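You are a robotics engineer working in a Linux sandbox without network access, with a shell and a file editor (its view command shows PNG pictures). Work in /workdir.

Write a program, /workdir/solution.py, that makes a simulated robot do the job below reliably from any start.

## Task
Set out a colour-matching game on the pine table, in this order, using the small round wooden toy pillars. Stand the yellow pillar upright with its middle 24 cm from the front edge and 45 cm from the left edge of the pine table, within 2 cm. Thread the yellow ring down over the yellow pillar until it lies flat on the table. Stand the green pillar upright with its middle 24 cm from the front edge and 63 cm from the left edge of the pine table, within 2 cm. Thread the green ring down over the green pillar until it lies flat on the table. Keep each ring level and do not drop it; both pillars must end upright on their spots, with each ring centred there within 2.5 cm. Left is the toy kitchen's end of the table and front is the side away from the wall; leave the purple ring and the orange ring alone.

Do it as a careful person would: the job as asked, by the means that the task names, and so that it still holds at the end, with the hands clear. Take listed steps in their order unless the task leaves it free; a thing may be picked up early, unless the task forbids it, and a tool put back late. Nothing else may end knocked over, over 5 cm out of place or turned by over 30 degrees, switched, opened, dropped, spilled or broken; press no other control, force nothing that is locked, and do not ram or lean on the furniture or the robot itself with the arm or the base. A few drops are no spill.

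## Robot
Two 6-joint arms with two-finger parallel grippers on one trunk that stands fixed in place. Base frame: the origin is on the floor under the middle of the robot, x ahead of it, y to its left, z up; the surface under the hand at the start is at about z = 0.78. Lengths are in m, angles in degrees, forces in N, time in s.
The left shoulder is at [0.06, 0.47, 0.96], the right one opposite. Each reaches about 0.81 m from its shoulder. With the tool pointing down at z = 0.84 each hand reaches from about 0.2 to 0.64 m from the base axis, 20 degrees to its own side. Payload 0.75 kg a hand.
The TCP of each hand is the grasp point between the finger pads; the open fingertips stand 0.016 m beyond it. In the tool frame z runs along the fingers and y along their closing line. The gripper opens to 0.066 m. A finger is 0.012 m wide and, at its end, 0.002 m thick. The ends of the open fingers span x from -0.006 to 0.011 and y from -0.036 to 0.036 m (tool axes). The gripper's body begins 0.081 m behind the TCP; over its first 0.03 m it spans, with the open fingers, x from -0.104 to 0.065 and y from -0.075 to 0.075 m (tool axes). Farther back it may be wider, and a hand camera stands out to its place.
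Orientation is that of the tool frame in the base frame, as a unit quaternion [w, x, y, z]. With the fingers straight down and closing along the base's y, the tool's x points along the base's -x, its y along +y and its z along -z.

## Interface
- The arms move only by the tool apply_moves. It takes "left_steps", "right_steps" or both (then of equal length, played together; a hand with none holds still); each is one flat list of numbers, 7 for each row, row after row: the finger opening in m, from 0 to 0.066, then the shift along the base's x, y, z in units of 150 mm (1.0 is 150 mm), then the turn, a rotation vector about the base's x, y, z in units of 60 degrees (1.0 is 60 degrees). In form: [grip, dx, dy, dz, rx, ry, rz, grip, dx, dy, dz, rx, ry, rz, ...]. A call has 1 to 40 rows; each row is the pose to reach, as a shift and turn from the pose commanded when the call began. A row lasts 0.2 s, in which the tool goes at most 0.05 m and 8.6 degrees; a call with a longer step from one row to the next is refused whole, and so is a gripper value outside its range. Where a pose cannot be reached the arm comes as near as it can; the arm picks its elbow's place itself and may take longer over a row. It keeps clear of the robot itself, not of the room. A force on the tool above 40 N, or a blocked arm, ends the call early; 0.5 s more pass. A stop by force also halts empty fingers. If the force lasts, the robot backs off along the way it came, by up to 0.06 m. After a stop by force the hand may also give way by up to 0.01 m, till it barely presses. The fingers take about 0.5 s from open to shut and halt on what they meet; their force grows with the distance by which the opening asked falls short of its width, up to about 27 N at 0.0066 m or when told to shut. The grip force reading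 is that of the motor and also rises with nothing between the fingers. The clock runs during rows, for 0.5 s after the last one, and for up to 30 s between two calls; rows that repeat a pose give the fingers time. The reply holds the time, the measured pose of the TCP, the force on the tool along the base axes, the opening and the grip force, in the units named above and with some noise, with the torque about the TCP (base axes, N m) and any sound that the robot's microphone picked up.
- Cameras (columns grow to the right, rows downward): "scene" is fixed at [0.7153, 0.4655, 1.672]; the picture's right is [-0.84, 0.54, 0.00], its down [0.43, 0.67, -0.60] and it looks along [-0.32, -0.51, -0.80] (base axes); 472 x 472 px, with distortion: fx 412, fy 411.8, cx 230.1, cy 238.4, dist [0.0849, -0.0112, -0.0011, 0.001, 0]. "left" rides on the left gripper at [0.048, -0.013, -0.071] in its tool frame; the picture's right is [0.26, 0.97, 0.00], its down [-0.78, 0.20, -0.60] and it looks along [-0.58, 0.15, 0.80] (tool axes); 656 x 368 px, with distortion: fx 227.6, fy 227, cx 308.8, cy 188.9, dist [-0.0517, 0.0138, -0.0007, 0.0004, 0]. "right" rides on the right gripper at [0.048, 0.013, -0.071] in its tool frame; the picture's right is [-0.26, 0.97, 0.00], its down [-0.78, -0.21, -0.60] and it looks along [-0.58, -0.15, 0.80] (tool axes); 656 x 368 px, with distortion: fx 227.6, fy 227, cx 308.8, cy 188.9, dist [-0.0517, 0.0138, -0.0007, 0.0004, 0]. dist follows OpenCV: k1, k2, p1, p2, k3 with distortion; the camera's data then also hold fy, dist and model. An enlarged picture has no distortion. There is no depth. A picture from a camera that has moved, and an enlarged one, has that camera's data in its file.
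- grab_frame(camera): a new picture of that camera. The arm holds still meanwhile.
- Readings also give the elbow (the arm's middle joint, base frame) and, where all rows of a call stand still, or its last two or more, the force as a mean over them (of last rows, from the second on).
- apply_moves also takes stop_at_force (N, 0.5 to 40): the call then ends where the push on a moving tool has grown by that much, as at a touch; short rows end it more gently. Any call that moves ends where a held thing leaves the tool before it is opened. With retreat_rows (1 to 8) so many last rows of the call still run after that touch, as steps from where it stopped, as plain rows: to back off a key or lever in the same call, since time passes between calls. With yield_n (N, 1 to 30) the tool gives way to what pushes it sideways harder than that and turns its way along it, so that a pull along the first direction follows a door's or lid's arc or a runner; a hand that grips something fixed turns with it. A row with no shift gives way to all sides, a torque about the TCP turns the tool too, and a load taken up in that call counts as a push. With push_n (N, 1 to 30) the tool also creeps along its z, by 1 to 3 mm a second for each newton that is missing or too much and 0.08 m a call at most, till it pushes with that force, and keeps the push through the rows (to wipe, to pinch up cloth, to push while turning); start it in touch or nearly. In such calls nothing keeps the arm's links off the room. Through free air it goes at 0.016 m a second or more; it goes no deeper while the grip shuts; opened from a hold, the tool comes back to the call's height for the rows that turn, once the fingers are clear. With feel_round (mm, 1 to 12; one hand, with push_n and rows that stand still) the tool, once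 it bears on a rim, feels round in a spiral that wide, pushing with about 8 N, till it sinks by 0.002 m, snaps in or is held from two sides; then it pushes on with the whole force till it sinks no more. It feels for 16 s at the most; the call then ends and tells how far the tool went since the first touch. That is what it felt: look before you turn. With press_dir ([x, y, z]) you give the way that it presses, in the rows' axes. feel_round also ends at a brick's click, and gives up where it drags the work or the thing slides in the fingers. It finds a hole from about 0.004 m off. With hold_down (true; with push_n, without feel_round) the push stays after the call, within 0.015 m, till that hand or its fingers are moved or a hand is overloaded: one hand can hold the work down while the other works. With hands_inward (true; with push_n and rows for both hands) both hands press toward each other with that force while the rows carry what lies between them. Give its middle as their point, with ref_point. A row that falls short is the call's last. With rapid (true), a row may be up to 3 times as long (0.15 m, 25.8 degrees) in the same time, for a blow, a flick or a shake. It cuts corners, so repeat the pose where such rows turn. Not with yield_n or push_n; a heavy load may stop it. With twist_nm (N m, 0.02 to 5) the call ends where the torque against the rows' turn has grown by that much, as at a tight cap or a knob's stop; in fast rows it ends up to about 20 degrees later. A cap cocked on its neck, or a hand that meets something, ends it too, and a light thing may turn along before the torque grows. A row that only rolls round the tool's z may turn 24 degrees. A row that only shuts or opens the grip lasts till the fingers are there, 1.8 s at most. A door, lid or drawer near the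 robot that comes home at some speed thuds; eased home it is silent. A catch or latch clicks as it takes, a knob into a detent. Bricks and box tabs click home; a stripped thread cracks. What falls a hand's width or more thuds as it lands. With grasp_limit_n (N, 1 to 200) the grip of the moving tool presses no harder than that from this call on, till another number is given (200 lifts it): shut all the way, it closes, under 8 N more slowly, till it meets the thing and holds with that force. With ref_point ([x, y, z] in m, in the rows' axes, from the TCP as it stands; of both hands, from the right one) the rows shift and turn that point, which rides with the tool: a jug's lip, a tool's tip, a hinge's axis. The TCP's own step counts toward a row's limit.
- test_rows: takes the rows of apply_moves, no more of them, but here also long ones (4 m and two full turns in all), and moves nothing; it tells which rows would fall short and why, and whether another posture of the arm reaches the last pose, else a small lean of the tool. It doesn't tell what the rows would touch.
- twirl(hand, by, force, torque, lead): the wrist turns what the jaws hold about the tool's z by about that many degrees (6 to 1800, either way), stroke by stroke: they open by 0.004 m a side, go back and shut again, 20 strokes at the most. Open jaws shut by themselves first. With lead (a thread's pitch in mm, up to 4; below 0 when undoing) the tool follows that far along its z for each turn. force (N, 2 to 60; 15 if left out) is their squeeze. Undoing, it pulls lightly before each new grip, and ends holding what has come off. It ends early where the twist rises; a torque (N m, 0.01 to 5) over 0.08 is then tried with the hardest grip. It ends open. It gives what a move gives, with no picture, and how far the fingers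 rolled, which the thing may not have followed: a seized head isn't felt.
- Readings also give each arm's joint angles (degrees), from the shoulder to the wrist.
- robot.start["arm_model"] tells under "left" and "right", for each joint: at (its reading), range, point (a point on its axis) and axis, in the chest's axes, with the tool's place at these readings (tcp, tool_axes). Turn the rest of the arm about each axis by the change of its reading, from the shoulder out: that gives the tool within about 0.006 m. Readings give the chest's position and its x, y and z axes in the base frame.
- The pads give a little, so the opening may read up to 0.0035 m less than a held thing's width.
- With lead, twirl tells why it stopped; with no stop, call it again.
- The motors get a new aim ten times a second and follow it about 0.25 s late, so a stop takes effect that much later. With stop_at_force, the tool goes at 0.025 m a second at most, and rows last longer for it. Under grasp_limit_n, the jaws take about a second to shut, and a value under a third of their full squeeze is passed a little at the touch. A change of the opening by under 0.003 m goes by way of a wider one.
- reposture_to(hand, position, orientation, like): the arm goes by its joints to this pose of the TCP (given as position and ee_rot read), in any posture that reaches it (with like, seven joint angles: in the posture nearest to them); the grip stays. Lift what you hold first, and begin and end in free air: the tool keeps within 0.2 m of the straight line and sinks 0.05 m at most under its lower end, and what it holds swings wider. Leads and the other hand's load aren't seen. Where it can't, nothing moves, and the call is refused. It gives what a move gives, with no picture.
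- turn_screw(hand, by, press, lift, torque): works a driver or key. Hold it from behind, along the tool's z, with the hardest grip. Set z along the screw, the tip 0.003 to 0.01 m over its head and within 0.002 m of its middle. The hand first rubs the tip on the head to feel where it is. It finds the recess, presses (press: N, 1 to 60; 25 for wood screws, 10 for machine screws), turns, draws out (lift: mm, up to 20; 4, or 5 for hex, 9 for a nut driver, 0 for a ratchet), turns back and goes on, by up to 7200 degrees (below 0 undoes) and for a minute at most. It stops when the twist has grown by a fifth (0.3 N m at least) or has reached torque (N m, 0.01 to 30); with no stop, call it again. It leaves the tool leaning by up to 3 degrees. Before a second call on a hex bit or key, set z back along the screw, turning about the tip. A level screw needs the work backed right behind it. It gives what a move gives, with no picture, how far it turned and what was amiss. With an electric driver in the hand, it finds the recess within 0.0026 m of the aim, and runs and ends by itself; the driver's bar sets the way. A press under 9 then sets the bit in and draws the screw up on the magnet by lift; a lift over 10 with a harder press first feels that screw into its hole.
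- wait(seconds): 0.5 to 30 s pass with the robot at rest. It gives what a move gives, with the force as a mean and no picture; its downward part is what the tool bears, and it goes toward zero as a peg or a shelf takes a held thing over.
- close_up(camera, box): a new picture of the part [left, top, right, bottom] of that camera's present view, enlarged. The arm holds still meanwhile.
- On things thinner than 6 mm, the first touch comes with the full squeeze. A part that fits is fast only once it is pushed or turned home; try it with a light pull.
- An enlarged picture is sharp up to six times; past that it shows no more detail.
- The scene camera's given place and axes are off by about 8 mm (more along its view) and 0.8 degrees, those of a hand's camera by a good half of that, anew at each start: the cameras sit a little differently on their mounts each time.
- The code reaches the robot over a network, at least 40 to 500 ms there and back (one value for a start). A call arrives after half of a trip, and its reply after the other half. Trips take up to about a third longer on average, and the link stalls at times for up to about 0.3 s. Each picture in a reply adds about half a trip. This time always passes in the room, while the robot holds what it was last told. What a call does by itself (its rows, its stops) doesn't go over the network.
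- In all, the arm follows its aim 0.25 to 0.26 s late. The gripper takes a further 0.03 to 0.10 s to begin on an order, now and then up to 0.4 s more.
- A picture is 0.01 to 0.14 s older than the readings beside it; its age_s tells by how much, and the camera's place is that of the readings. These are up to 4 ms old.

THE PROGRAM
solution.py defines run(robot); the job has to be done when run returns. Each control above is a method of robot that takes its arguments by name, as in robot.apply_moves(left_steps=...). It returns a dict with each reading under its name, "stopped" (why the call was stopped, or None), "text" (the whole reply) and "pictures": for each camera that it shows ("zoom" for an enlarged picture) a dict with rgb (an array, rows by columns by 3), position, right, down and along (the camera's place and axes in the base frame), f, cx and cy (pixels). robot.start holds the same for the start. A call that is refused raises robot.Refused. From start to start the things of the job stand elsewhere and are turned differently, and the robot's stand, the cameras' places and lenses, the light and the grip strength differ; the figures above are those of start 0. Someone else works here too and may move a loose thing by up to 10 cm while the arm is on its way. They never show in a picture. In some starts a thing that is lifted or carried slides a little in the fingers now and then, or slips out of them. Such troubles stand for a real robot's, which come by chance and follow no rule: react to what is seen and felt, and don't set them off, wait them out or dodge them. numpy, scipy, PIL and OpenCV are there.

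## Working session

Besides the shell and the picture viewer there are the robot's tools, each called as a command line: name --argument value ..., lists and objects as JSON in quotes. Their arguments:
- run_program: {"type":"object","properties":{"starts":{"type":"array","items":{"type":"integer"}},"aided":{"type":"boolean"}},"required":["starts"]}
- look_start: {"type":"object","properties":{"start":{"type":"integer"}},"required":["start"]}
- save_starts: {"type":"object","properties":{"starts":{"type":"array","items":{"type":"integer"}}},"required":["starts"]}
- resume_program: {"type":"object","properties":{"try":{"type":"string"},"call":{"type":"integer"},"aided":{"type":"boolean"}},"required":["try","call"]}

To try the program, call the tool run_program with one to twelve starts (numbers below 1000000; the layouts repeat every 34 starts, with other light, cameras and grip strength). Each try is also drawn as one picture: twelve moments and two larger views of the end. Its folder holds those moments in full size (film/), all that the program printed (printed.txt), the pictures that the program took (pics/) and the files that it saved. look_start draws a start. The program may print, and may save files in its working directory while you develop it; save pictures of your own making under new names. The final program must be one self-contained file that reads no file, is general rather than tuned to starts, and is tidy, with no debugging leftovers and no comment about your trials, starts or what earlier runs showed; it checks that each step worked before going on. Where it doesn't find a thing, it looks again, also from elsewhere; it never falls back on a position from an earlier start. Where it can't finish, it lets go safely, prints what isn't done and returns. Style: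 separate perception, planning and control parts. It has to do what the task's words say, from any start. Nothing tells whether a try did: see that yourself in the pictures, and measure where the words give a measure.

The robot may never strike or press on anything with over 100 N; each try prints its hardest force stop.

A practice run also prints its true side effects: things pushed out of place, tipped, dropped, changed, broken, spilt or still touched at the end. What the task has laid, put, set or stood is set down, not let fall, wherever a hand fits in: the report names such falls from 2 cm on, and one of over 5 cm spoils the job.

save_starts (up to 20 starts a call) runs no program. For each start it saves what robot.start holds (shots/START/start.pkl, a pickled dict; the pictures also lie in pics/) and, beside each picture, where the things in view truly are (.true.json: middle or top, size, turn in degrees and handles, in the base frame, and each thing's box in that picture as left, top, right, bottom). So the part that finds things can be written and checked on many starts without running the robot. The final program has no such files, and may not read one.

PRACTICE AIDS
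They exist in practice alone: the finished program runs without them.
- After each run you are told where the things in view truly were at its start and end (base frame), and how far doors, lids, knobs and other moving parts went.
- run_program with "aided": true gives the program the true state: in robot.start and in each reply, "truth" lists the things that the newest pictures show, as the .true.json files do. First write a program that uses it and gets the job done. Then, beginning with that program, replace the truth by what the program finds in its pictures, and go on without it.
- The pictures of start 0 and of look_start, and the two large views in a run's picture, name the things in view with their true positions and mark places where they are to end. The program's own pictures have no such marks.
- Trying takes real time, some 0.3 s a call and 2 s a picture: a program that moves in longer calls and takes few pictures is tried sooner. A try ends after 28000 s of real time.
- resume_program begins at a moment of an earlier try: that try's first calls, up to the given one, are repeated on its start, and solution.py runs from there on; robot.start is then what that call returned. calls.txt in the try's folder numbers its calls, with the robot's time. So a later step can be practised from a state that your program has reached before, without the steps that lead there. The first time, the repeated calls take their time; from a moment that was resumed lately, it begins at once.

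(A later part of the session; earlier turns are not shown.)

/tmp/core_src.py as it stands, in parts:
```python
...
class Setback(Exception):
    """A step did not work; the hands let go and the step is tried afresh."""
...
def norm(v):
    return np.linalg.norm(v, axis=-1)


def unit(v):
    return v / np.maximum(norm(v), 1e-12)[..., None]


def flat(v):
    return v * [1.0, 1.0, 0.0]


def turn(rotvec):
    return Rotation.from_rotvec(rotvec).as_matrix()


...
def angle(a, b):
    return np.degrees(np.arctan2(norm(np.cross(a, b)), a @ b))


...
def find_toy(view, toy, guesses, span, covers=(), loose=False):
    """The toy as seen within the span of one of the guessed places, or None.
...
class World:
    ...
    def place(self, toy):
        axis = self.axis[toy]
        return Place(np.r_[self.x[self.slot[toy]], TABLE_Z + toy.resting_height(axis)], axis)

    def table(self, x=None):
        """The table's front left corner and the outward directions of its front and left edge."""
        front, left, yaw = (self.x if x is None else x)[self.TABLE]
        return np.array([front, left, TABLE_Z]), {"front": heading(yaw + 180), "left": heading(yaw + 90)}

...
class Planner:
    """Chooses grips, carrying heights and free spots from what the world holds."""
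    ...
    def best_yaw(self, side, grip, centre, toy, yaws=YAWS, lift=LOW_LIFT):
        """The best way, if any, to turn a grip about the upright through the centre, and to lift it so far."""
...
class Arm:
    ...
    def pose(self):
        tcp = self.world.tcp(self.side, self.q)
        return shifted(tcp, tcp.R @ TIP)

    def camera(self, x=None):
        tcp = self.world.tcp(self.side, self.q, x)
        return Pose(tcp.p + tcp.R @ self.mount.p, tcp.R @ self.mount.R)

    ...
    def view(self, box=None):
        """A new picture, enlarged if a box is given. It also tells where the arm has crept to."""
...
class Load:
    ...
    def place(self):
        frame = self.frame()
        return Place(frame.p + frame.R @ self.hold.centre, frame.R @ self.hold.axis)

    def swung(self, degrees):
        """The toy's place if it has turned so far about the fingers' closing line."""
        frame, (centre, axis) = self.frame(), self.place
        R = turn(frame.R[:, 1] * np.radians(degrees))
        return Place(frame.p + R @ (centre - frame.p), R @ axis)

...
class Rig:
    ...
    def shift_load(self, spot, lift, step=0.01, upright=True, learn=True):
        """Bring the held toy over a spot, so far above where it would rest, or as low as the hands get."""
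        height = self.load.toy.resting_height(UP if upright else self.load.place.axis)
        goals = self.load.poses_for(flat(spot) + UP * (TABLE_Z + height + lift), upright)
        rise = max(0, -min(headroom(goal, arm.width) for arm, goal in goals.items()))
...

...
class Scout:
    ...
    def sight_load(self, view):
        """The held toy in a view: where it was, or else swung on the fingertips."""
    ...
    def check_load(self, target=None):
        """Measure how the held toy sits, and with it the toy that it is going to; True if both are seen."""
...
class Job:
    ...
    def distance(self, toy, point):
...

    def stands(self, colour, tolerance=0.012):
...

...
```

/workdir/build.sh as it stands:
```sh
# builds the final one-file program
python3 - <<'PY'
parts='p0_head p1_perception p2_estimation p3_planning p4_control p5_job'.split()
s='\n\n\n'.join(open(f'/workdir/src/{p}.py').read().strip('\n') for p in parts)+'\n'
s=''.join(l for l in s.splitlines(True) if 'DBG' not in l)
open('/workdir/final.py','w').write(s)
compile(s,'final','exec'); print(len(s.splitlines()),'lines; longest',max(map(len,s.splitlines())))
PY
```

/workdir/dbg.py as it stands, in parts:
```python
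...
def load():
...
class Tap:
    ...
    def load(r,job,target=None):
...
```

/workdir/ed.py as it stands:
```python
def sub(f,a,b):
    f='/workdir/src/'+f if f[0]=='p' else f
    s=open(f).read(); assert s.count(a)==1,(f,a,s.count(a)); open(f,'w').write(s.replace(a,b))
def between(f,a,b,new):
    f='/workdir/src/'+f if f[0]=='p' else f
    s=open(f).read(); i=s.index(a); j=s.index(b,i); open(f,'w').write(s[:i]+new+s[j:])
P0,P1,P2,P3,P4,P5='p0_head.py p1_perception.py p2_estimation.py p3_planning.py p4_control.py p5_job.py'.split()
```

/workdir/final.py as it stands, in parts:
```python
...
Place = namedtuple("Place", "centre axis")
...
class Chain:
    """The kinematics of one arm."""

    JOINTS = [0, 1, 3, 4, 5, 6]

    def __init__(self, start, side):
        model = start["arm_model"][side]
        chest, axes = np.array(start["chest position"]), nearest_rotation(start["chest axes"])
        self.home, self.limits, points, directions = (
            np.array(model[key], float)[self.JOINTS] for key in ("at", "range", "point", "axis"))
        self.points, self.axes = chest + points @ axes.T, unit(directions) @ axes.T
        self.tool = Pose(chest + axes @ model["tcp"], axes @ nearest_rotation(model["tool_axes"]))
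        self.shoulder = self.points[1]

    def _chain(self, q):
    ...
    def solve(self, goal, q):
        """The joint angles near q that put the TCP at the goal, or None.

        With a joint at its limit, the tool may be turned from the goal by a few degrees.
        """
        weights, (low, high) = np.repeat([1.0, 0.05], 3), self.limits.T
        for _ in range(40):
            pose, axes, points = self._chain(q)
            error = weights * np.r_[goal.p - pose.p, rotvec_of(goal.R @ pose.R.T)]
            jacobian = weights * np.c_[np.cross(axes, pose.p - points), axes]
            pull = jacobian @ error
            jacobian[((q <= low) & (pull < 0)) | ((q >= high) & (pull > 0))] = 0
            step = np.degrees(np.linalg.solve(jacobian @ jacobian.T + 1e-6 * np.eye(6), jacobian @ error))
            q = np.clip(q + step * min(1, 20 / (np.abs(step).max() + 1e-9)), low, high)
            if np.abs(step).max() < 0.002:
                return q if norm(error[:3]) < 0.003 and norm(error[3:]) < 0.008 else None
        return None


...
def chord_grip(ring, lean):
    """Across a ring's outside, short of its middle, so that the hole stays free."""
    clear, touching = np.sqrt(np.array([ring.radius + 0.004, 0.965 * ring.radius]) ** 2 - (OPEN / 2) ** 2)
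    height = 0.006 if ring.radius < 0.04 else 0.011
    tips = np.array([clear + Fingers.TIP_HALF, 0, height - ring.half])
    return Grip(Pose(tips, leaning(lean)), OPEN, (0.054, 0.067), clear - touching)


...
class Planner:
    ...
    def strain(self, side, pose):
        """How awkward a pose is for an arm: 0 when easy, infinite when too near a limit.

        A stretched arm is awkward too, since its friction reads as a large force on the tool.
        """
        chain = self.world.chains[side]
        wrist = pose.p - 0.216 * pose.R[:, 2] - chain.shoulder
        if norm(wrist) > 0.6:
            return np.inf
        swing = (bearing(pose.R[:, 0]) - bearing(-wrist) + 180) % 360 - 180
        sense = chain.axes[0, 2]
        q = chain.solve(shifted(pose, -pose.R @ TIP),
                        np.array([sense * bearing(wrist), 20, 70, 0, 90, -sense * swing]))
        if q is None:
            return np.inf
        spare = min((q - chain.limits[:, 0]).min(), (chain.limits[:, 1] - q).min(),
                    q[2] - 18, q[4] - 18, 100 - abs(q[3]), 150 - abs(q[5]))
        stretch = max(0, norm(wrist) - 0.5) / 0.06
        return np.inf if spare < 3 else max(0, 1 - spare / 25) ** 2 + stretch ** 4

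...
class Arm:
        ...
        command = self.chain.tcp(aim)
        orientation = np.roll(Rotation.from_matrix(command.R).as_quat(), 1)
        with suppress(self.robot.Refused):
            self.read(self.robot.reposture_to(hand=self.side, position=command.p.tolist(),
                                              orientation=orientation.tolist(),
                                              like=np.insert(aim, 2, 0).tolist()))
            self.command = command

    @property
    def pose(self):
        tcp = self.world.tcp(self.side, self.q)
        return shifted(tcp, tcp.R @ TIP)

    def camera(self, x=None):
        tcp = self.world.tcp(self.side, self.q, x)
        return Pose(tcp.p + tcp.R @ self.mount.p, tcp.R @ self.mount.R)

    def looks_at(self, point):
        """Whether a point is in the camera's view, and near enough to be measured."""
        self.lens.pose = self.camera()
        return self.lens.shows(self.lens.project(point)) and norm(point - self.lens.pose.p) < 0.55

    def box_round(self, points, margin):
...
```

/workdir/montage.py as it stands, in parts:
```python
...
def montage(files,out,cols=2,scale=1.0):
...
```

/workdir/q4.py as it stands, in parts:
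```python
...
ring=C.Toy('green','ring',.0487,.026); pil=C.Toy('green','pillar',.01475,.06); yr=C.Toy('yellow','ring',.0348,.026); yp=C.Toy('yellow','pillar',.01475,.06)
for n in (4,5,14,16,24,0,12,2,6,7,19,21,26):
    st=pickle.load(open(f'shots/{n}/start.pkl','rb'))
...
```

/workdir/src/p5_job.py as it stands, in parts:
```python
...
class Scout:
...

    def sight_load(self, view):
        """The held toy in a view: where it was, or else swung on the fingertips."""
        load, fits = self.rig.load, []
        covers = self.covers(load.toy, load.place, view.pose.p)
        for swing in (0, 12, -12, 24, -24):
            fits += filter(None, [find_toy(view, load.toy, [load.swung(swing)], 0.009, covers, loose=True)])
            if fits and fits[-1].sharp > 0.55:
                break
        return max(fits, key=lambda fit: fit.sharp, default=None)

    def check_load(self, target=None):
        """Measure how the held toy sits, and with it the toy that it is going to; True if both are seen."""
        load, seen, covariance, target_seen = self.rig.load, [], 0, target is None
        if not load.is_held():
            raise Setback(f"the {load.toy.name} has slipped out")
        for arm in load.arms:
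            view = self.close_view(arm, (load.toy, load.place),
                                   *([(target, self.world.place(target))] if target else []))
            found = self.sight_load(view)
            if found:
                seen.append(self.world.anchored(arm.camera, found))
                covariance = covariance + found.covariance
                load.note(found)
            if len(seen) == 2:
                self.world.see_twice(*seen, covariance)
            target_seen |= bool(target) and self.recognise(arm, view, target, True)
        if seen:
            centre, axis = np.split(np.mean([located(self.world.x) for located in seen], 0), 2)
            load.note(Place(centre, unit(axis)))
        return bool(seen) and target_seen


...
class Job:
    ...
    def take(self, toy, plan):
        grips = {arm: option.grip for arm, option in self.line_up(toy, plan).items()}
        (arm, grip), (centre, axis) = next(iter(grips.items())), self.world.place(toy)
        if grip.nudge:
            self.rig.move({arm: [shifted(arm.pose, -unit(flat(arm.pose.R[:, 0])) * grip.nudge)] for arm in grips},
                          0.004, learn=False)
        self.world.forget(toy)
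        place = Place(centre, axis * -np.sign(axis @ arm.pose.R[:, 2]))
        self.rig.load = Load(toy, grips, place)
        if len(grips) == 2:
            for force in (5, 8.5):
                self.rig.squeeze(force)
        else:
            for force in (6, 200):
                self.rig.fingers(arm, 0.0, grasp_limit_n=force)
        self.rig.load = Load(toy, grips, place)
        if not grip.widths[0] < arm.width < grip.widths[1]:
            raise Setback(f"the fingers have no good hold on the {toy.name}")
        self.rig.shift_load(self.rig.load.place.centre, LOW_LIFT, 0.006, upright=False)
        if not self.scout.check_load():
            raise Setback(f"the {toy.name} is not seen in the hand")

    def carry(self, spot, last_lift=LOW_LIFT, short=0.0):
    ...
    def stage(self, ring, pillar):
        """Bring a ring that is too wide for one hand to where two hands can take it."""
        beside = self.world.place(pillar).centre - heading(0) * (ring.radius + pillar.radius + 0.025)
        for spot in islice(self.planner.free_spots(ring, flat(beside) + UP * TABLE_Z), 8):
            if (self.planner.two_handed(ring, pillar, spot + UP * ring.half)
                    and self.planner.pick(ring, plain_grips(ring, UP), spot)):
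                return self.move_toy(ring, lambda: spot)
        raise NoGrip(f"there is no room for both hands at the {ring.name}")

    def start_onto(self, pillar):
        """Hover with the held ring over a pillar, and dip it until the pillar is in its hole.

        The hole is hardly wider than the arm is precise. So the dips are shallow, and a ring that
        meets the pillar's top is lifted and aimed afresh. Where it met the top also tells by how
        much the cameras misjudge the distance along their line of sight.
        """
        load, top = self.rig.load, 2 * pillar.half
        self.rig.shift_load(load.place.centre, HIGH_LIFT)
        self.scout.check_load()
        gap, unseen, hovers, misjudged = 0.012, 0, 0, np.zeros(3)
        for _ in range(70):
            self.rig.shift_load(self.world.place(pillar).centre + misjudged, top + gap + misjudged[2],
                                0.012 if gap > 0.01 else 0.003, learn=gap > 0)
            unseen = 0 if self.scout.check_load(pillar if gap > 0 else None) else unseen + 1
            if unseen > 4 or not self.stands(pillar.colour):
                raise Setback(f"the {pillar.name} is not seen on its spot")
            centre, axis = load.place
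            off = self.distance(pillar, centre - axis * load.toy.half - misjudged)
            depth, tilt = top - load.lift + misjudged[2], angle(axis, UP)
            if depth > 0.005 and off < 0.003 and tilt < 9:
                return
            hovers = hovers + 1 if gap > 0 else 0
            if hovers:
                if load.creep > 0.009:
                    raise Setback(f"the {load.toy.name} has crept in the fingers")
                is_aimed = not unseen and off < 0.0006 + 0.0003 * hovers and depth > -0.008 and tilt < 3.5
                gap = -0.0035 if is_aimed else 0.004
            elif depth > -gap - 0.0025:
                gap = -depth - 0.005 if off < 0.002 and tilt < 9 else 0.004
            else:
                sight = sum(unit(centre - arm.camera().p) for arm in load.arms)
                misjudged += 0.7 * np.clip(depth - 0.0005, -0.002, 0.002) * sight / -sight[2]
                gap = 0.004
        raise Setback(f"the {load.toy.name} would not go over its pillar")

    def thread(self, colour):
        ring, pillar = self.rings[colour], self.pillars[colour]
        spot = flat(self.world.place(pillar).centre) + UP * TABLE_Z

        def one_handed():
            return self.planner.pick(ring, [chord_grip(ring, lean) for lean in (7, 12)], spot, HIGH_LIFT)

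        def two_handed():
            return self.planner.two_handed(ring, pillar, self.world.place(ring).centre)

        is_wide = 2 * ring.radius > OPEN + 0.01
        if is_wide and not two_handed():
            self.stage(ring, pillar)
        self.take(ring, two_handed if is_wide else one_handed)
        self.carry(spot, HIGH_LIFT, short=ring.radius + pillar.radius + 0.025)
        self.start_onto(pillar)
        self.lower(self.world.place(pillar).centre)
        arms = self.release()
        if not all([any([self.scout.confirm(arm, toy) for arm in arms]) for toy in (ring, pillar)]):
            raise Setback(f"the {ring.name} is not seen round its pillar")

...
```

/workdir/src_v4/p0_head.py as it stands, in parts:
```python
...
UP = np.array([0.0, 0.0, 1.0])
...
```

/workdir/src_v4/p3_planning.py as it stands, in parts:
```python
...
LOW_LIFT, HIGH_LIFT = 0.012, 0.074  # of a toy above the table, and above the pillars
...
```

```bash
cd /workdir && python3 - <<'EOF'
from ed import *
between(P3,'''    def two_handed(self, ring, pillar, start):''','''        cost, *options = min(pairs''','''    @staticmethod
    def mismatch(left, right):
        """How badly two hands' poses go together: they should face each other, and lean well apart."""
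        spread = angle(left.R[:, 2], right.R[:, 2])
        if spread < 66:  # the grippers' bodies would meet
            return np.inf
        return (angle(flat(left.R[:, 0]), -flat(right.R[:, 0])) / 20) ** 2 + ((spread - 74) / 10) ** 2

    def two_handed(self, ring, pillar, start):
        """The best pair, if any, of facing chord grips to take a ring from the start down over a pillar."""
        end = flat(self.world.place(pillar).centre) + UP * start[2]
        choices = []
        for side in self.world.chains:
            options = []
            for yaw in np.arange(-45, 46, 7.5) + 90 * np.sign(self.world.chains[side].shoulder[1]):
                for grip in (chord_grip(ring, lean) for lean in (30, 34, 38, 42)):
                    take = self.best_yaw(side, grip, start, ring, [yaw])
                    leave = take and self.best_yaw(side, grip, end, ring, [yaw], HIGH_LIFT)
                    if leave:
                        options.append(take._replace(cost=take.cost + leave.cost))
            choices.append(options)
        pairs = [(a.cost + b.cost + self.mismatch(a.pose, b.pose), a, b) for a in choices[0] for b in choices[1]]
''')
EOF
sed -i 's/for n in (4,5,14,16,24,0,12,2,6,7,19,21,26):/for n in range(34):/' q4.py; python3 q4.py | sed 's/ t[0-9.]* / /g; s/r0\./r./g; s/ 0\.\([0-9][0-9][0-9]\)/ .\1/g'
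```

```text
0 goal 0.48 -0.065  || 3.2 | 112 30 r.488 .542 room 24 | -75 42 r.407 .525 room 39  || 3.3 | 112 30 r.480 .542 room 24 | -75 42 r.443 .525 room 39
1 goal 0.48 -0.065  || 6.7 | 112 38 r.556 .516 room 9 | -82 38 r.359 .505 room 39  || 3.3 | 112 30 r.480 .542 room 24 | -75 42 r.443 .524 room 39
2 goal 0.48 -0.015  || 11.7  || 2.5 | 98 30 r.458 .529 room 17 | -83 42 r.447 .524 room 39
3 goal 0.48 -0.065  || 3.1 | 112 30 r.543 .542 room 24 | -75 42 r.380 .524 room 39  || 3.3 | 112 30 r.480 .542 room 24 | -75 42 r.443 .524 room 39
4 goal 0.48 -0.115  || 5.6 | 135 38 r.488 .550 room 30 | -68 34 r.336 .532 room 39  || 6.0 | 120 34 r.507 .561 room 19 | -75 42 r.420 .505 room 39
5 goal 0.48 -0.115  || inf  || 6.0 | 120 34 r.507 .561 room 19 | -75 42 r.420 .505 room 39
6 goal 0.43 -0.015  || 3.3 | 112 30 r.506 .472 room 24 | -75 42 r.397 .505 room 39  || 2.4 | 90 30 r.437 .506 room 18 | -83 42 r.408 .482 room 39
7 goal 0.43 -0.065  || inf  || 2.5 | 98 30 r.465 .527 room 17 | -83 42 r.378 .456 room 39
8 goal 0.48 -0.015  || 4.9 | 105 34 r.557 .505 room 12 | -82 38 r.342 .530 room 39  || 2.5 | 98 30 r.458 .529 room 17 | -83 42 r.447 .524 room 39
9 goal 0.48 -0.065  || 3.2 | 112 30 r.528 .542 room 24 | -75 38 r.321 .528 room 39  || 3.3 | 112 30 r.480 .542 room 24 | -75 42 r.443 .525 room 39
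10 goal 0.48 -0.115  || 5.7 | 120 38 r.544 .548 room 15 | -75 34 r.334 .511 room 39  || 6.0 | 120 34 r.507 .561 room 19 | -75 42 r.420 .506 room 39
11 goal 0.48 -0.065  || 6.7 | 112 38 r.556 .516 room 9 | -82 34 r.307 .511 room 39  || 3.3 | 112 30 r.480 .542 room 24 | -75 42 r.443 .525 room 39
12 goal 0.48 -0.065  || 8.0  || 3.3 | 112 30 r.480 .542 room 24 | -75 42 r.443 .524 room 39
13 goal 0.43 -0.065  || 3.6 | 105 30 r.546 .517 room 17 | -82 38 r.278 .462 room 39  || 2.5 | 98 30 r.465 .527 room 17 | -83 42 r.378 .456 room 39
14 goal 0.48 -0.115  || 5.5 | 128 38 r.536 .547 room 22 | -75 38 r.359 .508 room 39  || 6.0 | 120 34 r.507 .561 room 19 | -75 42 r.420 .505 room 39
15 goal 0.48 -0.065  || 9.2  || 3.3 | 112 30 r.480 .542 room 24 | -75 42 r.443 .525 room 39
16 goal 0.48 -0.115  || inf  || 6.0 | 120 34 r.507 .561 room 19 | -75 42 r.420 .505 room 39
17 goal 0.48 -0.065  || 8.8  || 3.3 | 112 30 r.480 .542 room 24 | -75 42 r.443 .525 room 39
18 goal 0.43 -0.065  || inf  || 2.5 | 98 30 r.465 .527 room 17 | -83 42 r.377 .456 room 39
19 goal 0.43 -0.115  || 16.4  || 3.4 | 112 30 r.497 .549 room 24 | -75 42 r.375 .459 room 39
20 goal 0.48 -0.065  || 3.0 | 112 30 r.514 .542 room 24 | -75 42 r.359 .525 room 39  || 3.3 | 112 30 r.480 .542 room 24 | -75 42 r.443 .525 room 39
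21 goal 0.43 -0.115  || 14.6  || 3.4 | 112 30 r.497 .549 room 24 | -75 42 r.375 .459 room 39
22 goal 0.43 -0.065  || inf  || 2.5 | 98 30 r.465 .527 room 17 | -83 42 r.377 .456 room 39
23 goal 0.43 -0.115  || 12.5  || 3.4 | 112 30 r.497 .549 room 24 | -75 42 r.375 .459 room 39
24 goal 0.48 -0.115  || 5.3 | 128 38 r.509 .547 room 22 | -68 34 r.333 .532 room 39  || 6.0 | 120 34 r.507 .561 room 19 | -75 42 r.420 .506 room 39
25 goal 0.43 -0.065  || 3.4 | 98 30 r.477 .527 room 17 | -82 38 r.258 .462 room 39  || 2.5 | 98 30 r.465 .527 room 17 | -83 42 r.377 .456 room 39
26 goal 0.48 -0.065  || 3.4 | 112 30 r.472 .542 room 24 | -75 42 r.387 .524 room 39  || 3.3 | 112 30 r.480 .542 room 24 | -75 42 r.443 .524 room 39
27 goal 0.48 -0.065  || 4.0 | 120 30 r.457 .536 room 22 | -75 42 r.373 .525 room 39  || 3.3 | 112 30 r.480 .542 room 24 | -75 42 r.443 .525 room 39
28 goal 0.48 -0.065  || 3.4 | 112 30 r.476 .542 room 24 | -75 42 r.392 .525 room 39  || 3.3 | 112 30 r.480 .542 room 24 | -75 42 r.443 .525 room 39
29 goal 0.48 -0.015  || 13.7  || 2.5 | 98 30 r.458 .529 room 17 | -83 42 r.447 .524 room 39
30 goal 0.43 -0.015  || 2.6 | 90 30 r.509 .506 room 18 | -82 38 r.276 .488 room 39  || 2.4 | 90 30 r.437 .506 room 18 | -83 42 r.408 .482 room 39
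31 goal 0.48 -0.065  || 7.3 | 112 38 r.562 .516 room 9 | -82 38 r.381 .505 room 39  || 3.3 | 112 30 r.480 .542 room 24 | -75 42 r.443 .525 room 39
32 goal 0.48 -0.015  || 8.8  || 2.5 | 98 30 r.458 .529 room 17 | -83 42 r.447 .524 room 39
33 goal 0.48 -0.065  || 3.0 | 112 30 r.498 .542 room 24 | -75 42 r.401 .525 room 39  || 3.3 | 112 30 r.480 .542 room 24 | -75 42 r.443 .525 room 39
```

```bash
cd /workdir && cat > q10.py <<'EOF'
"""clutter maps at the green ring's take"""
import sys,glob,pickle,numpy as np,cv2,dbg
from montage import montage
C=dbg.load(); ims=[]
for f in sorted(sum([glob.glob(f'runs/{a}*/trace.txt') for a in sys.argv[1:]],[])):
    c=[int(l.split()[0][1:]) for l in open(f) if '== take green ring' in l]
    if not c: continue
    d=pickle.loads(pickle.load(open(f.replace('trace.txt','snaps.pkl'),'rb'))[c[0]]); bare,cov=d['maps']
    P=C.Planner(None); n=len(np.arange(0.15,0.66,0.008))
    im=np.zeros((len(bare),3),np.uint8)+90; im[cov]=(255,0,0); im[bare]=(230,200,120)
    front,left,_=d['x'][24:27]; off=(P.cells[:,0]<front+.03)|(P.cells[:,1]>left-.03); im[off]//=3
    im=np.ascontiguousarray(im.reshape(-1,n,3).transpose(1,0,2)[::-1,::-1]); im=cv2.resize(im,None,fx=2,fy=2,interpolation=0)
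    cv2.putText(im,f.split('/')[1],(3,125),0,.35,(255,255,255),1); ims.append(im)
montage(ims,'view/m.png',4,1)
EOF
python3 q10.py 031 032 033 034
```

```text
(no output)
```

View /workdir/view/m.png

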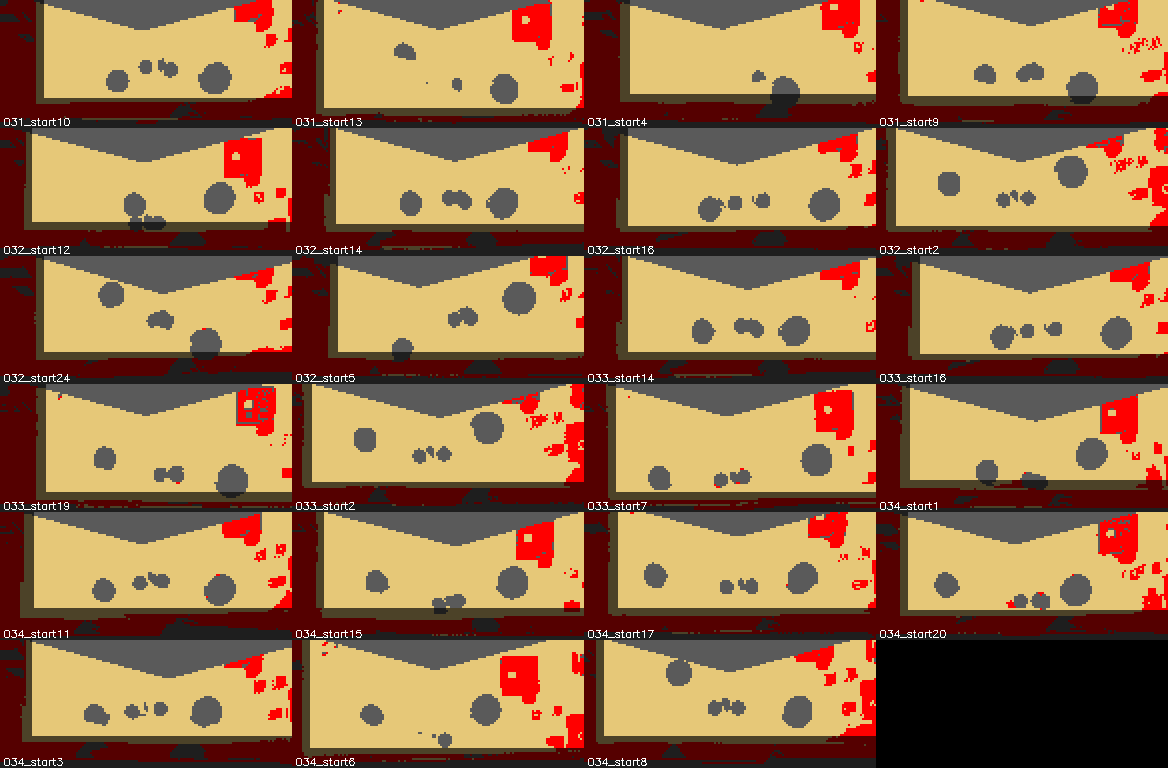

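```bash
cd /workdir && python3 - <<'EOF'
from ed import *
# IK: elbow stays bent, orientation gives way
sub(P2,'''    JOINTS = [0, 1, 3, 4, 5, 6]
''','''    JOINTS = [0, 1, 3, 4, 5, 6]
    LEAST_BEND = 28  # of the elbow
''')
sub(P2,'''        self.shoulder = self.points[1]
''','''        self.shoulder, self.limits[2, 0] = self.points[1], self.LEAST_BEND
''')
sub(P2,"the tool may be turned from the goal by a few degrees.","the tool keeps to the goal's place and gives way in its turn.")
sub(P2,"np.repeat([1.0, 0.05], 3)","np.repeat([1.0, 0.025], 3)")
sub(P2,"norm(error[3:]) < 0.008","norm(error[3:]) < 0.012")
sub(P3,'''                    q[2] - 18, q[4] - 18, 100''','''                    q[4] - 18, 100''')
sub(P3,"height = 0.006 if ring.radius < 0.04 else 0.011","height = 0.006 if ring.radius < 0.04 else 0.009")
# hold checks
between(P4,'''    @property
    def creep(self):''','''    @property
    def headroom''','''    @property
    def has_crept(self):
        """Whether the toy has slid or swung too far in the fingers since it was taken."""
        (centre, axis), first = self.hold, self.first_hold
        return abs(centre @ axis - first.centre @ first.axis) > 0.009 or angle(axis, first.axis) > 16

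''')
between(P5,'''    def sight_load(self, view):''','''    def check_load''','''    def sight_load(self, view):
        """The held toy in a view: where it was, or else swung on the fingertips or left on the table."""
        load, fits = self.rig.load, []
        guesses = [load.swung(swing) for swing in (0, 12, -12, 24, -24)]
        guesses.append(Place(load.place.centre - UP * load.lift, load.place.axis))
        for guess in guesses:
            covers = self.covers(load.toy, guess, view.pose.p)
            fits += filter(None, [find_toy(view, load.toy, [guess], 0.009, covers, loose=True)])
            if fits and fits[-1].sharp > 0.55:
                break
        return max((fit for fit in fits if fit.sharp > 0.36), key=lambda fit: fit.sharp, default=None)

''')
sub(P5,"for force in (6, 200):","for force in (6, 22):")
sub(P5,'''        if not self.scout.check_load():
            raise Setback(f"the {toy.name} is not seen in the hand")
''','''        self.check_hold()

    def check_hold(self):
        load = self.rig.load
        if not (self.scout.check_load() or self.scout.check_load()):
            raise Setback(f"the {load.toy.name} is not seen in the hand")
        if load.has_crept:
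            raise Setback(f"the {load.toy.name} has crept in the fingers")
''')
between(P5,'''        self.rig.shift_load(load.place.centre, HIGH_LIFT)
''','''        raise Setback(f"the {load.toy.name} would not go over''','''        self.rig.shift_load(load.place.centre, HIGH_LIFT)
        self.check_hold()
        gap, unseen, hovers, depth, misjudged = 0.012, 0, 0, 0.0, np.zeros(3)
        for _ in range(70):
            self.rig.shift_load(self.world.place(pillar).centre + misjudged, top + gap + misjudged[2],
                                0.012 if gap > 0.01 else 0.003, learn=gap > 0)
            unseen = 0 if self.scout.check_load(pillar if gap > 0 else None) else unseen + 1
            if unseen > 3 or not self.stands(pillar.colour):
                raise Setback(f"the {load.toy.name} is not seen over its pillar")
            centre, axis = load.place
            off, tilt = self.distance(pillar, centre - axis * load.toy.half - misjudged), angle(axis, UP)
            before, depth = depth, top - load.lift + misjudged[2]
            if depth > 0.005 and off < 0.003 and tilt < 9:
                return
            hovers = hovers + 1 if gap > 0 else 0
            if hovers:
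                if load.has_crept or hovers > 12:
                    raise Setback(f"the {load.toy.name} cannot be aimed as it sits in the fingers")
                is_aimed = not unseen and off < 0.0006 + 0.0003 * hovers and depth > -0.008 and tilt < 3.5
                gap = -0.0035 if is_aimed else 0.004
            elif depth > max(0.001, before + 0.0015):
                gap = -depth - 0.005 if off < 0.002 and tilt < 9 else 0.004
            else:
                sight = sum(unit(centre - arm.camera().p) for arm in load.arms)
                misjudged += 0.7 * np.clip(depth - 0.0005, -0.002, 0.002) * sight / -sight[2]
                gap = 0.004
''')
sub(P5,'''        if is_wide and not two_handed():
''','''        if is_wide and (self.distance(ring, spot) > 0.13 or not two_handed()):
''')
sub(P5,'''"""Bring a ring that is too wide for one hand to where two hands can take it."""''','''"""Bring a ring that is too wide for one hand next to its pillar, where two hands can take it."""''')
EOF
python3 - <<'EOF'
import glob,pickle,numpy as np
for f in sorted(glob.glob('/workdir/runs/03[34]*/log.pkl')):
    log=pickle.load(open(f,'rb'))[0]; Q=np.array([[r['left_joint angles'],r['right_joint angles']] for _,_,r in log if 'left_joint angles' in r])
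    print(f.split('/')[3][:12],Q[:,:,3].min(0),end='; ')
EOF
sed -i 's/for n in range(34):/for n in (0,2,4,6,7,19):/' q4.py; python3 q4.py | sed 's/ t[0-9.]* / /g; s/r0\./r./g; s/ 0\.\([0-9][0-9][0-9]\)/ .\1/g'; sh build.sh
```

```text
033_start12 [21.1 60.1]; 033_start14 [54.7 59.3]; 033_start16 [52.4 60.4]; 033_start19 [54.7 58.8]; 033_start2 [62.5 58.4]; 033_start7 [66.7 55.7]; 034_start1 [42.9 60.9]; 034_start11 [50.7 58.8]; 034_start12 [12.4 60.7]; 034_start15 [59.4 60.9]; 034_start17 [55.3 59.1]; 034_start20 [59.8 51.5]; 034_start3 [56.3 60.2]; 034_start6 [71.9 34.8]; 034_start8 [50.9 56.6]; 0 goal 0.48 -0.065  || 3.3 | 112 30 r.488 .541 room 22 | -75 42 r.407 .524 room 39  || 3.3 | 112 30 r.480 .541 room 22 | -75 42 r.443 .524 room 39
2 goal 0.48 -0.015  || 11.7  || 2.5 | 98 30 r.458 .528 room 17 | -83 42 r.447 .524 room 39
4 goal 0.48 -0.115  || 5.7 | 135 38 r.488 .549 room 29 | -68 34 r.336 .532 room 39  || 6.0 | 120 34 r.507 .561 room 19 | -75 42 r.420 .505 room 39
6 goal 0.43 -0.015  || 3.4 | 112 30 r.506 .472 room 22 | -75 42 r.397 .505 room 39  || 2.4 | 90 30 r.437 .505 room 18 | -83 42 r.408 .482 room 39
7 goal 0.43 -0.065  || inf  || 2.5 | 90 30 r.476 .539 room 18 | -90 42 r.357 .434 room 39
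19 goal 0.43 -0.115  || 16.9  || 3.5 | 112 30 r.497 .549 room 22 | -75 42 r.375 .459 room 39
1748 lines; longest 119
```

run_program --starts '[12,6,17,22,23,26,27,28]' --aided true

```text
start 12: the program ran to its end; ended at 374 s after 303 calls; force stops 0; side effects: none; picture: runs/035_start12/film.png
truly, at the start (base frame, m): toy pillar middle [0.268, 0.12, 0.81], turned -90.0 degrees; pine table top [0.47, -0.245, 0.78], turned -90.0 degrees; stacking ring middle [0.341, 0.126, 0.793], turned -177.0 degrees; toy pillar middle [0.273, 0.031, 0.81], turned -104.0 degrees; stacking ring middle [0.369, -0.208, 0.793], turned 29.0 degrees; letter block X middle [0.368, -0.35, 0.799], turned -90.0 degrees; letter block V middle [0.437, -0.333, 0.799], turned -90.0 degrees; board book middle [0.528, -0.3, 0.788], turned -90.0 degrees; letter block W middle [0.268, -0.43, 0.799], turned -90.0 degrees; letter block Y middle [0.388, -0.43, 0.799], turned -90.0 degrees
truly, at the end (base frame, m): toy pillar middle [0.481, 0.111, 0.81], turned -123.0 degrees; pine table top [0.47, -0.245, 0.78], turned -90.0 degrees; stacking ring middle [0.482, 0.111, 0.793], turned -179.0 degrees; toy pillar middle [0.487, -0.067, 0.81], turned -110.0 degrees; stacking ring middle [0.487, -0.066, 0.793], turned 36.0 degrees; letter block W middle [0.268, -0.43, 0.799], turned -90.0 degrees; letter block X middle [0.368, -0.35, 0.799], turned -90.0 degrees; letter block Y middle [0.388, -0.43, 0.799], turned -90.0 degrees; letter block V middle [0.437, -0.333, 0.799], turned -90.0 degrees; board book middle [0.308, -0.56, 0.788], turned -84.0 degrees; board book middle [0.528, -0.3, 0.788], turned -90.0 degrees; wax crayon middle [0.6, -0.52, 0.786],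 turned -87.0 degrees; wax crayon middle [0.59, -0.55, 0.786], turned -92.0 degrees; wax crayon middle [0.58, -0.58, 0.786], turned -83.0 degrees; wax crayon middle [0.57, -0.61, 0.786], turned -87.0 degrees; wax crayon middle [0.56, -0.64, 0.786], turned -87.0 degrees
dips [5, 30] calls 304 time 374.2 cpu 47

start 6: the program ran to its end; ended at 293 s after 194 calls; force stops 0; side effects: none; picture: runs/035_start6/film.png
truly, at the start (base frame, m): toy pillar middle [0.255, 0.153, 0.81], turned 150.0 degrees; pine table top [0.42, -0.195, 0.78], turned -90.0 degrees; stacking ring middle [0.346, 0.335, 0.793], turned -101.0 degrees; toy pillar middle [0.25, 0.049, 0.81], turned 143.0 degrees; stacking ring middle [0.368, -0.112, 0.793], turned 6.0 degrees; letter block V middle [0.408, -0.283, 0.799], turned -90.0 degrees; board book middle [0.499, -0.25, 0.788], turned -90.0 degrees; letter block X middle [0.339, -0.3, 0.799], turned -90.0 degrees; letter block Y middle [0.359, -0.38, 0.799], turned -90.0 degrees; letter block E middle [0.729, 0.003, 0.803], turned -95.0 degrees; letter block I middle [0.729, -0.056, 0.803], turned -92.0 degrees; letter block A middle [0.729, 0.064, 0.803], turned -87.0 degrees; letter block M middle [0.729, -0.109, 0.803], turned -90.0 degrees; letter block W middle [0.239, -0.38, 0.799], turned -90.0 degrees
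truly, at the end (base frame, m): toy pillar middle [0.432, 0.162, 0.81], turned 118.0 degrees; pine table top [0.42, -0.195, 0.78], turned -90.0 degrees; stacking ring middle [0.433, 0.162, 0.793], turned -76.0 degrees; toy pillar middle [0.432, -0.014, 0.81], turned 111.0 degrees; stacking ring middle [0.433, -0.014, 0.793], turned 6.0 degrees; letter block W middle [0.239, -0.38, 0.799], turned -90.0 degrees; letter block Y middle [0.359, -0.38, 0.799], turned -90.0 degrees; letter block X middle [0.339, -0.3, 0.799], turned -90.0 degrees; board book middle [0.279, -0.51, 0.788], turned -84.0 degrees; letter block V middle [0.408, -0.283, 0.799], turned -90.0 degrees; board book middle [0.499, -0.25, 0.788], turned -90.0 degrees; wax crayon middle [0.54, -0.5, 0.786], turned -92.0 degrees; wax crayon middle [0.55, -0.47, 0.786], turned -87.0 degrees; wax crayon middle [0.53, -0.53, 0.786], turned -83.0 degrees; wax crayon middle [0.52, -0.56, 0.786], turned -87.0 degrees; wax crayon middle [0.51, -0.59, 0.786], turned -87.0 degrees
Setback: a move was cut short (stopped in row 6 (left hand): the held thing left the tool; the commanded pose is now the measured one).
dips [3, 3] calls 195 time 292.4 cpu 34

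start 17: the program ran to its end; ended at 391 s after 227 calls; force stops 0; side effects: none; picture: runs/035_start17/film.png
truly, at the start (base frame, m): toy pillar middle [0.354, 0.093, 0.81], turned 33.0 degrees; pine table top [0.47, -0.245, 0.78], turned -90.0 degrees; stacking ring middle [0.394, 0.375, 0.793], turned -40.0 degrees; toy pillar middle [0.357, -0.007, 0.81], turned -47.0 degrees; stacking ring middle [0.385, -0.204, 0.793], turned 132.0 degrees; letter block X middle [0.46, -0.35, 0.799], turned -90.0 degrees; letter block V middle [0.529, -0.333, 0.799], turned -90.0 degrees; letter block W middle [0.36, -0.43, 0.799], turned -90.0 degrees; board book middle [0.62, -0.3, 0.788], turned -90.0 degrees; letter block Y middle [0.48, -0.43, 0.799], turned -90.0 degrees
truly, at the end (base frame, m): toy pillar middle [0.481, 0.11, 0.81], turned 33.0 degrees; pine table top [0.47, -0.245, 0.78], turned -90.0 degrees; stacking ring middle [0.481, 0.109, 0.793], turned -53.0 degrees; toy pillar middle [0.486, -0.063, 0.81], turned -64.0 degrees; stacking ring middle [0.487, -0.063, 0.793], turned 126.0 degrees; letter block W middle [0.36, -0.43, 0.799], turned -90.0 degrees; letter block X middle [0.46, -0.35, 0.799], turned -90.0 degrees; letter block Y middle [0.48, -0.43, 0.799], turned -90.0 degrees; board book middle [0.4, -0.56, 0.788], turned -84.0 degrees; letter block V middle [0.529, -0.333, 0.799], turned -90.0 degrees; wax crayon middle [0.6, -0.52, 0.786], turned -87.0 degrees; wax crayon middle [0.59, -0.55, 0.786], turned -92.0 degrees; board book middle [0.62, -0.3, 0.788], turned -90.0 degrees; wax crayon middle [0.58, -0.58, 0.786], turned -83.0 degrees; wax crayon middle [0.57, -0.61, 0.786], turned -87.0 degrees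; wax crayon middle [0.56, -0.64, 0.786], turned -87.0 degrees
dips [2, 16] calls 228 time 391.2 cpu 34

start 22: the program ran to its end; ended at 243 s after 181 calls; force stops 0; side effects: none; picture: runs/035_start22/film.png
truly, at the start (base frame, m): toy pillar middle [0.324, 0.096, 0.81], turned 115.0 degrees; pine table top [0.42, -0.245, 0.78], turned -90.0 degrees; stacking ring middle [0.43, 0.304, 0.793], turned 91.0 degrees; toy pillar middle [0.33, -0.009, 0.81], turned 19.0 degrees; stacking ring middle [0.335, -0.246, 0.793], turned -88.0 degrees; letter block X middle [0.415, -0.35, 0.799], turned -90.0 degrees; letter block V middle [0.485, -0.333, 0.799], turned -90.0 degrees; board book middle [0.575, -0.3, 0.788], turned -90.0 degrees; letter block W middle [0.315, -0.43, 0.799], turned -90.0 degrees; letter block Y middle [0.435, -0.43, 0.799], turned -90.0 degrees; letter block I middle [0.729, -0.105, 0.803], turned -92.0 degrees; letter block E middle [0.729, -0.047, 0.803], turned -95.0 degrees; letter block M middle [0.729, -0.159, 0.803], turned -90.0 degrees; letter block A middle [0.729, 0.014, 0.803], turned -87.0 degrees; letter block R middle [0.729, -0.218, 0.803], turned -96.0 degrees
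truly, at the end (base frame, m): toy pillar middle [0.431, 0.113, 0.81], turned 144.0 degrees; pine table top [0.42, -0.245, 0.78], turned -90.0 degrees; stacking ring middle [0.432, 0.112, 0.793], turned 57.0 degrees; toy pillar middle [0.434, -0.06, 0.81], turned 3.0 degrees; stacking ring middle [0.434, -0.059, 0.793], turned -75.0 degrees; letter block W middle [0.315, -0.43, 0.799], turned -90.0 degrees; letter block X middle [0.415, -0.35, 0.799], turned -90.0 degrees; letter block Y middle [0.435, -0.43, 0.799], turned -90.0 degrees; board book middle [0.355, -0.56, 0.788], turned -84.0 degrees; letter block V middle [0.485, -0.333, 0.799], turned -90.0 degrees; wax crayon middle [0.55, -0.52, 0.786], turned -87.0 degrees; wax crayon middle [0.54, -0.55, 0.786], turned -92.0 degrees; board book middle [0.575, -0.3, 0.788], turned -90.0 degrees; wax crayon middle [0.53, -0.58, 0.786], turned -83.0 degrees; wax crayon middle [0.52, -0.61, 0.786], turned -87.0 degrees; wax crayon middle [0.51, -0.64, 0.786], turned -87.0 degrees
dips [3, 3] calls 182 time 243.2 cpu 23

start 23: the program ran to its end; ended at 350 s after 236 calls; force stops 0; side effects: none; picture: runs/035_start23/film.png
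truly, at the start (base frame, m): toy pillar middle [0.307, 0.084, 0.81], turned -130.0 degrees; pine table top [0.42, -0.295, 0.78], turned -90.0 degrees; stacking ring middle [0.37, 0.283, 0.793], turned 21.0 degrees; toy pillar middle [0.302, -0.044, 0.81], turned 47.0 degrees; stacking ring middle [0.314, -0.246, 0.793], turned 123.0 degrees; letter block X middle [0.397, -0.4, 0.799], turned -90.0 degrees; letter block V middle [0.467, -0.383, 0.799], turned -90.0 degrees; toy van middle [0.691, 0.291, 0.802], turned -110.0 degrees; toy car middle [0.629, 0.41, 0.802], turned -60.0 degrees; board book middle [0.557, -0.35, 0.788], turned -90.0 degrees; letter block W middle [0.297, -0.48, 0.799], turned -90.0 degrees; stacking ring middle [0.689, 0.395, 0.813], turned -79.0 degrees; letter block Y middle [0.417, -0.48, 0.799], turned -90.0 degrees
truly, at the end (base frame, m): toy pillar middle [0.43, 0.061, 0.81], turned -102.0 degrees; pine table top [0.42, -0.295, 0.78], turned -90.0 degrees; stacking ring middle [0.43, 0.059, 0.793], turned -1.0 degrees; toy pillar middle [0.438, -0.112, 0.81], turned 34.0 degrees; stacking ring middle [0.438, -0.113, 0.793], turned 126.0 degrees; letter block W middle [0.297, -0.48, 0.799], turned -90.0 degrees; letter block X middle [0.397, -0.4, 0.799], turned -90.0 degrees; letter block Y middle [0.417, -0.48, 0.799], turned -90.0 degrees; letter block V middle [0.467, -0.383, 0.799], turned -90.0 degrees; board book middle [0.337, -0.61, 0.788], turned -84.0 degrees; board book middle [0.557, -0.35, 0.788], turned -90.0 degrees; wax crayon middle [0.55, -0.57, 0.786], turned -87.0 degrees; wax crayon middle [0.54, -0.6, 0.786], turned -92.0 degrees; toy car middle [0.629, 0.41, 0.802], turned -60.0 degrees; wax crayon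 middle [0.53, -0.63, 0.786], turned -83.0 degrees; wax crayon middle [0.52, -0.66, 0.786], turned -87.0 degrees
dips [13, 9] calls 237 time 350.2 cpu 33

start 26: the program ran to its end; ended at 321 s after 208 calls; force stops 0; side effects: none; picture: runs/035_start26/film.png
truly, at the start (base frame, m): toy pillar middle [0.263, 0.106, 0.81], turned -138.0 degrees; pine table top [0.47, -0.245, 0.78], turned -90.0 degrees; stacking ring middle [0.427, 0.205, 0.793], turned 120.0 degrees; toy pillar middle [0.267, 0.028, 0.81], turned 71.0 degrees; stacking ring middle [0.343, -0.087, 0.793], turned 141.0 degrees; letter block V middle [0.44, -0.333, 0.799], turned -90.0 degrees; letter block X middle [0.37, -0.35, 0.799], turned -90.0 degrees; board book middle [0.53, -0.3, 0.788], turned -90.0 degrees; letter block Y middle [0.39, -0.43, 0.799], turned -90.0 degrees; letter block W middle [0.27, -0.43, 0.799], turned -90.0 degrees
truly, at the end (base frame, m): toy pillar middle [0.477, 0.11, 0.81], turned -96.0 degrees; pine table top [0.47, -0.245, 0.78], turned -90.0 degrees; stacking ring middle [0.477, 0.109, 0.793], turned 92.0 degrees; toy pillar middle [0.487, -0.062, 0.81], turned 57.0 degrees; stacking ring middle [0.487, -0.063, 0.793], turned 128.0 degrees; letter block W middle [0.27, -0.43, 0.799], turned -90.0 degrees; letter block X middle [0.37, -0.35, 0.799], turned -90.0 degrees; letter block Y middle [0.39, -0.43, 0.799], turned -90.0 degrees; letter block V middle [0.44, -0.333, 0.799], turned -90.0 degrees; board book middle [0.31, -0.56, 0.788], turned -84.0 degrees; board book middle [0.53, -0.3, 0.788], turned -90.0 degrees; wax crayon middle [0.6, -0.52, 0.786], turned -87.0 degrees; wax crayon middle [0.59, -0.55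, 0.786], turned -92.0 degrees; wax crayon middle [0.58, -0.58, 0.786], turned -83.0 degrees; wax crayon middle [0.57, -0.61, 0.786], turned -87.0 degrees; wax crayon middle [0.56, -0.64, 0.786], turned -87.0 degrees
dips [4, 11] calls 209 time 321.2 cpu 31

start 27: the program ran to its end; ended at 311 s after 258 calls; force stops 0; side effects: none; picture: runs/035_start27/film.png
truly, at the start (base frame, m): toy pillar middle [0.355, 0.135, 0.81], turned -80.0 degrees; pine table top [0.47, -0.245, 0.78], turned -90.0 degrees; stacking ring middle [0.432, 0.245, 0.793], turned 123.0 degrees; toy pillar middle [0.363, 0.032, 0.81], turned -148.0 degrees; stacking ring middle [0.322, -0.081, 0.793], turned -175.0 degrees; letter block X middle [0.458, -0.35, 0.799], turned -90.0 degrees; letter block V middle [0.528, -0.333, 0.799], turned -90.0 degrees; letter block W middle [0.358, -0.43, 0.799], turned -90.0 degrees; board book middle [0.618, -0.3, 0.788], turned -90.0 degrees; letter block Y middle [0.478, -0.43, 0.799], turned -90.0 degrees
truly, at the end (base frame, m): toy pillar middle [0.484, 0.116, 0.81], turned -95.0 degrees; pine table top [0.47, -0.245, 0.78], turned -90.0 degrees; stacking ring middle [0.484, 0.115, 0.793], turned 102.0 degrees; toy pillar middle [0.485, -0.066, 0.81], turned -161.0 degrees; stacking ring middle [0.485, -0.066, 0.793], turned 173.0 degrees; letter block W middle [0.358, -0.43, 0.799], turned -90.0 degrees; letter block X middle [0.458, -0.35, 0.799], turned -90.0 degrees; letter block Y middle [0.478, -0.43, 0.799], turned -90.0 degrees; board book middle [0.398, -0.56, 0.788], turned -84.0 degrees; letter block V middle [0.528, -0.333, 0.799], turned -90.0 degrees; wax crayon middle [0.6, -0.52, 0.786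], turned -87.0 degrees; wax crayon middle [0.59, -0.55, 0.786], turned -92.0 degrees; board book middle [0.618, -0.3, 0.788], turned -90.0 degrees; wax crayon middle [0.58, -0.58, 0.786], turned -83.0 degrees; wax crayon middle [0.57, -0.61, 0.786], turned -87.0 degrees; wax crayon middle [0.56, -0.64, 0.786], turned -87.0 degrees
dips [2, 20] calls 259 time 310.6 cpu 41

start 28: the program ran to its end; ended at 278 s after 218 calls; force stops 0; side effects: none; picture: runs/035_start28/film.png
truly, at the start (base frame, m): toy pillar middle [0.28, 0.087, 0.81], turned 90.0 degrees; pine table top [0.47, -0.245, 0.78], turned -90.0 degrees; stacking ring middle [0.386, 0.25, 0.793], turned -90.0 degrees; toy pillar middle [0.288, 0.008, 0.81], turned -50.0 degrees; stacking ring middle [0.349, -0.089, 0.793], turned -93.0 degrees; letter block X middle [0.382, -0.35, 0.799], turned -90.0 degrees; letter block V middle [0.452, -0.333, 0.799], turned -90.0 degrees; board book middle [0.542, -0.3, 0.788], turned -90.0 degrees; letter block W middle [0.282, -0.43, 0.799], turned -90.0 degrees; letter block Y middle [0.402, -0.43, 0.799], turned -90.0 degrees
truly, at the end (base frame, m): toy pillar middle [0.482, 0.109, 0.81], turned 119.0 degrees; pine table top [0.47, -0.245, 0.78], turned -90.0 degrees; stacking ring middle [0.482, 0.108, 0.793], turned -103.0 degrees; toy pillar middle [0.484, -0.063, 0.81], turned -64.0 degrees; stacking ring middle [0.484, -0.063, 0.793], turned -94.0 degrees; letter block W middle [0.282, -0.43, 0.799], turned -90.0 degrees; letter block X middle [0.382, -0.35, 0.799], turned -90.0 degrees; letter block Y middle [0.402, -0.43, 0.799], turned -90.0 degrees; letter block V middle [0.452, -0.333, 0.799], turned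 -90.0 degrees; board book middle [0.322, -0.56, 0.788], turned -84.0 degrees; board book middle [0.542, -0.3, 0.788], turned -90.0 degrees; wax crayon middle [0.6, -0.52, 0.786], turned -87.0 degrees; wax crayon middle [0.59, -0.55, 0.786], turned -92.0 degrees; wax crayon middle [0.58, -0.58, 0.786], turned -83.0 degrees; wax crayon middle [0.57, -0.61, 0.786], turned -87.0 degrees; wax crayon middle [0.56, -0.64, 0.786], turned -87.0 degrees
dips [5, 12] calls 219 time 277.6 cpu 31
```

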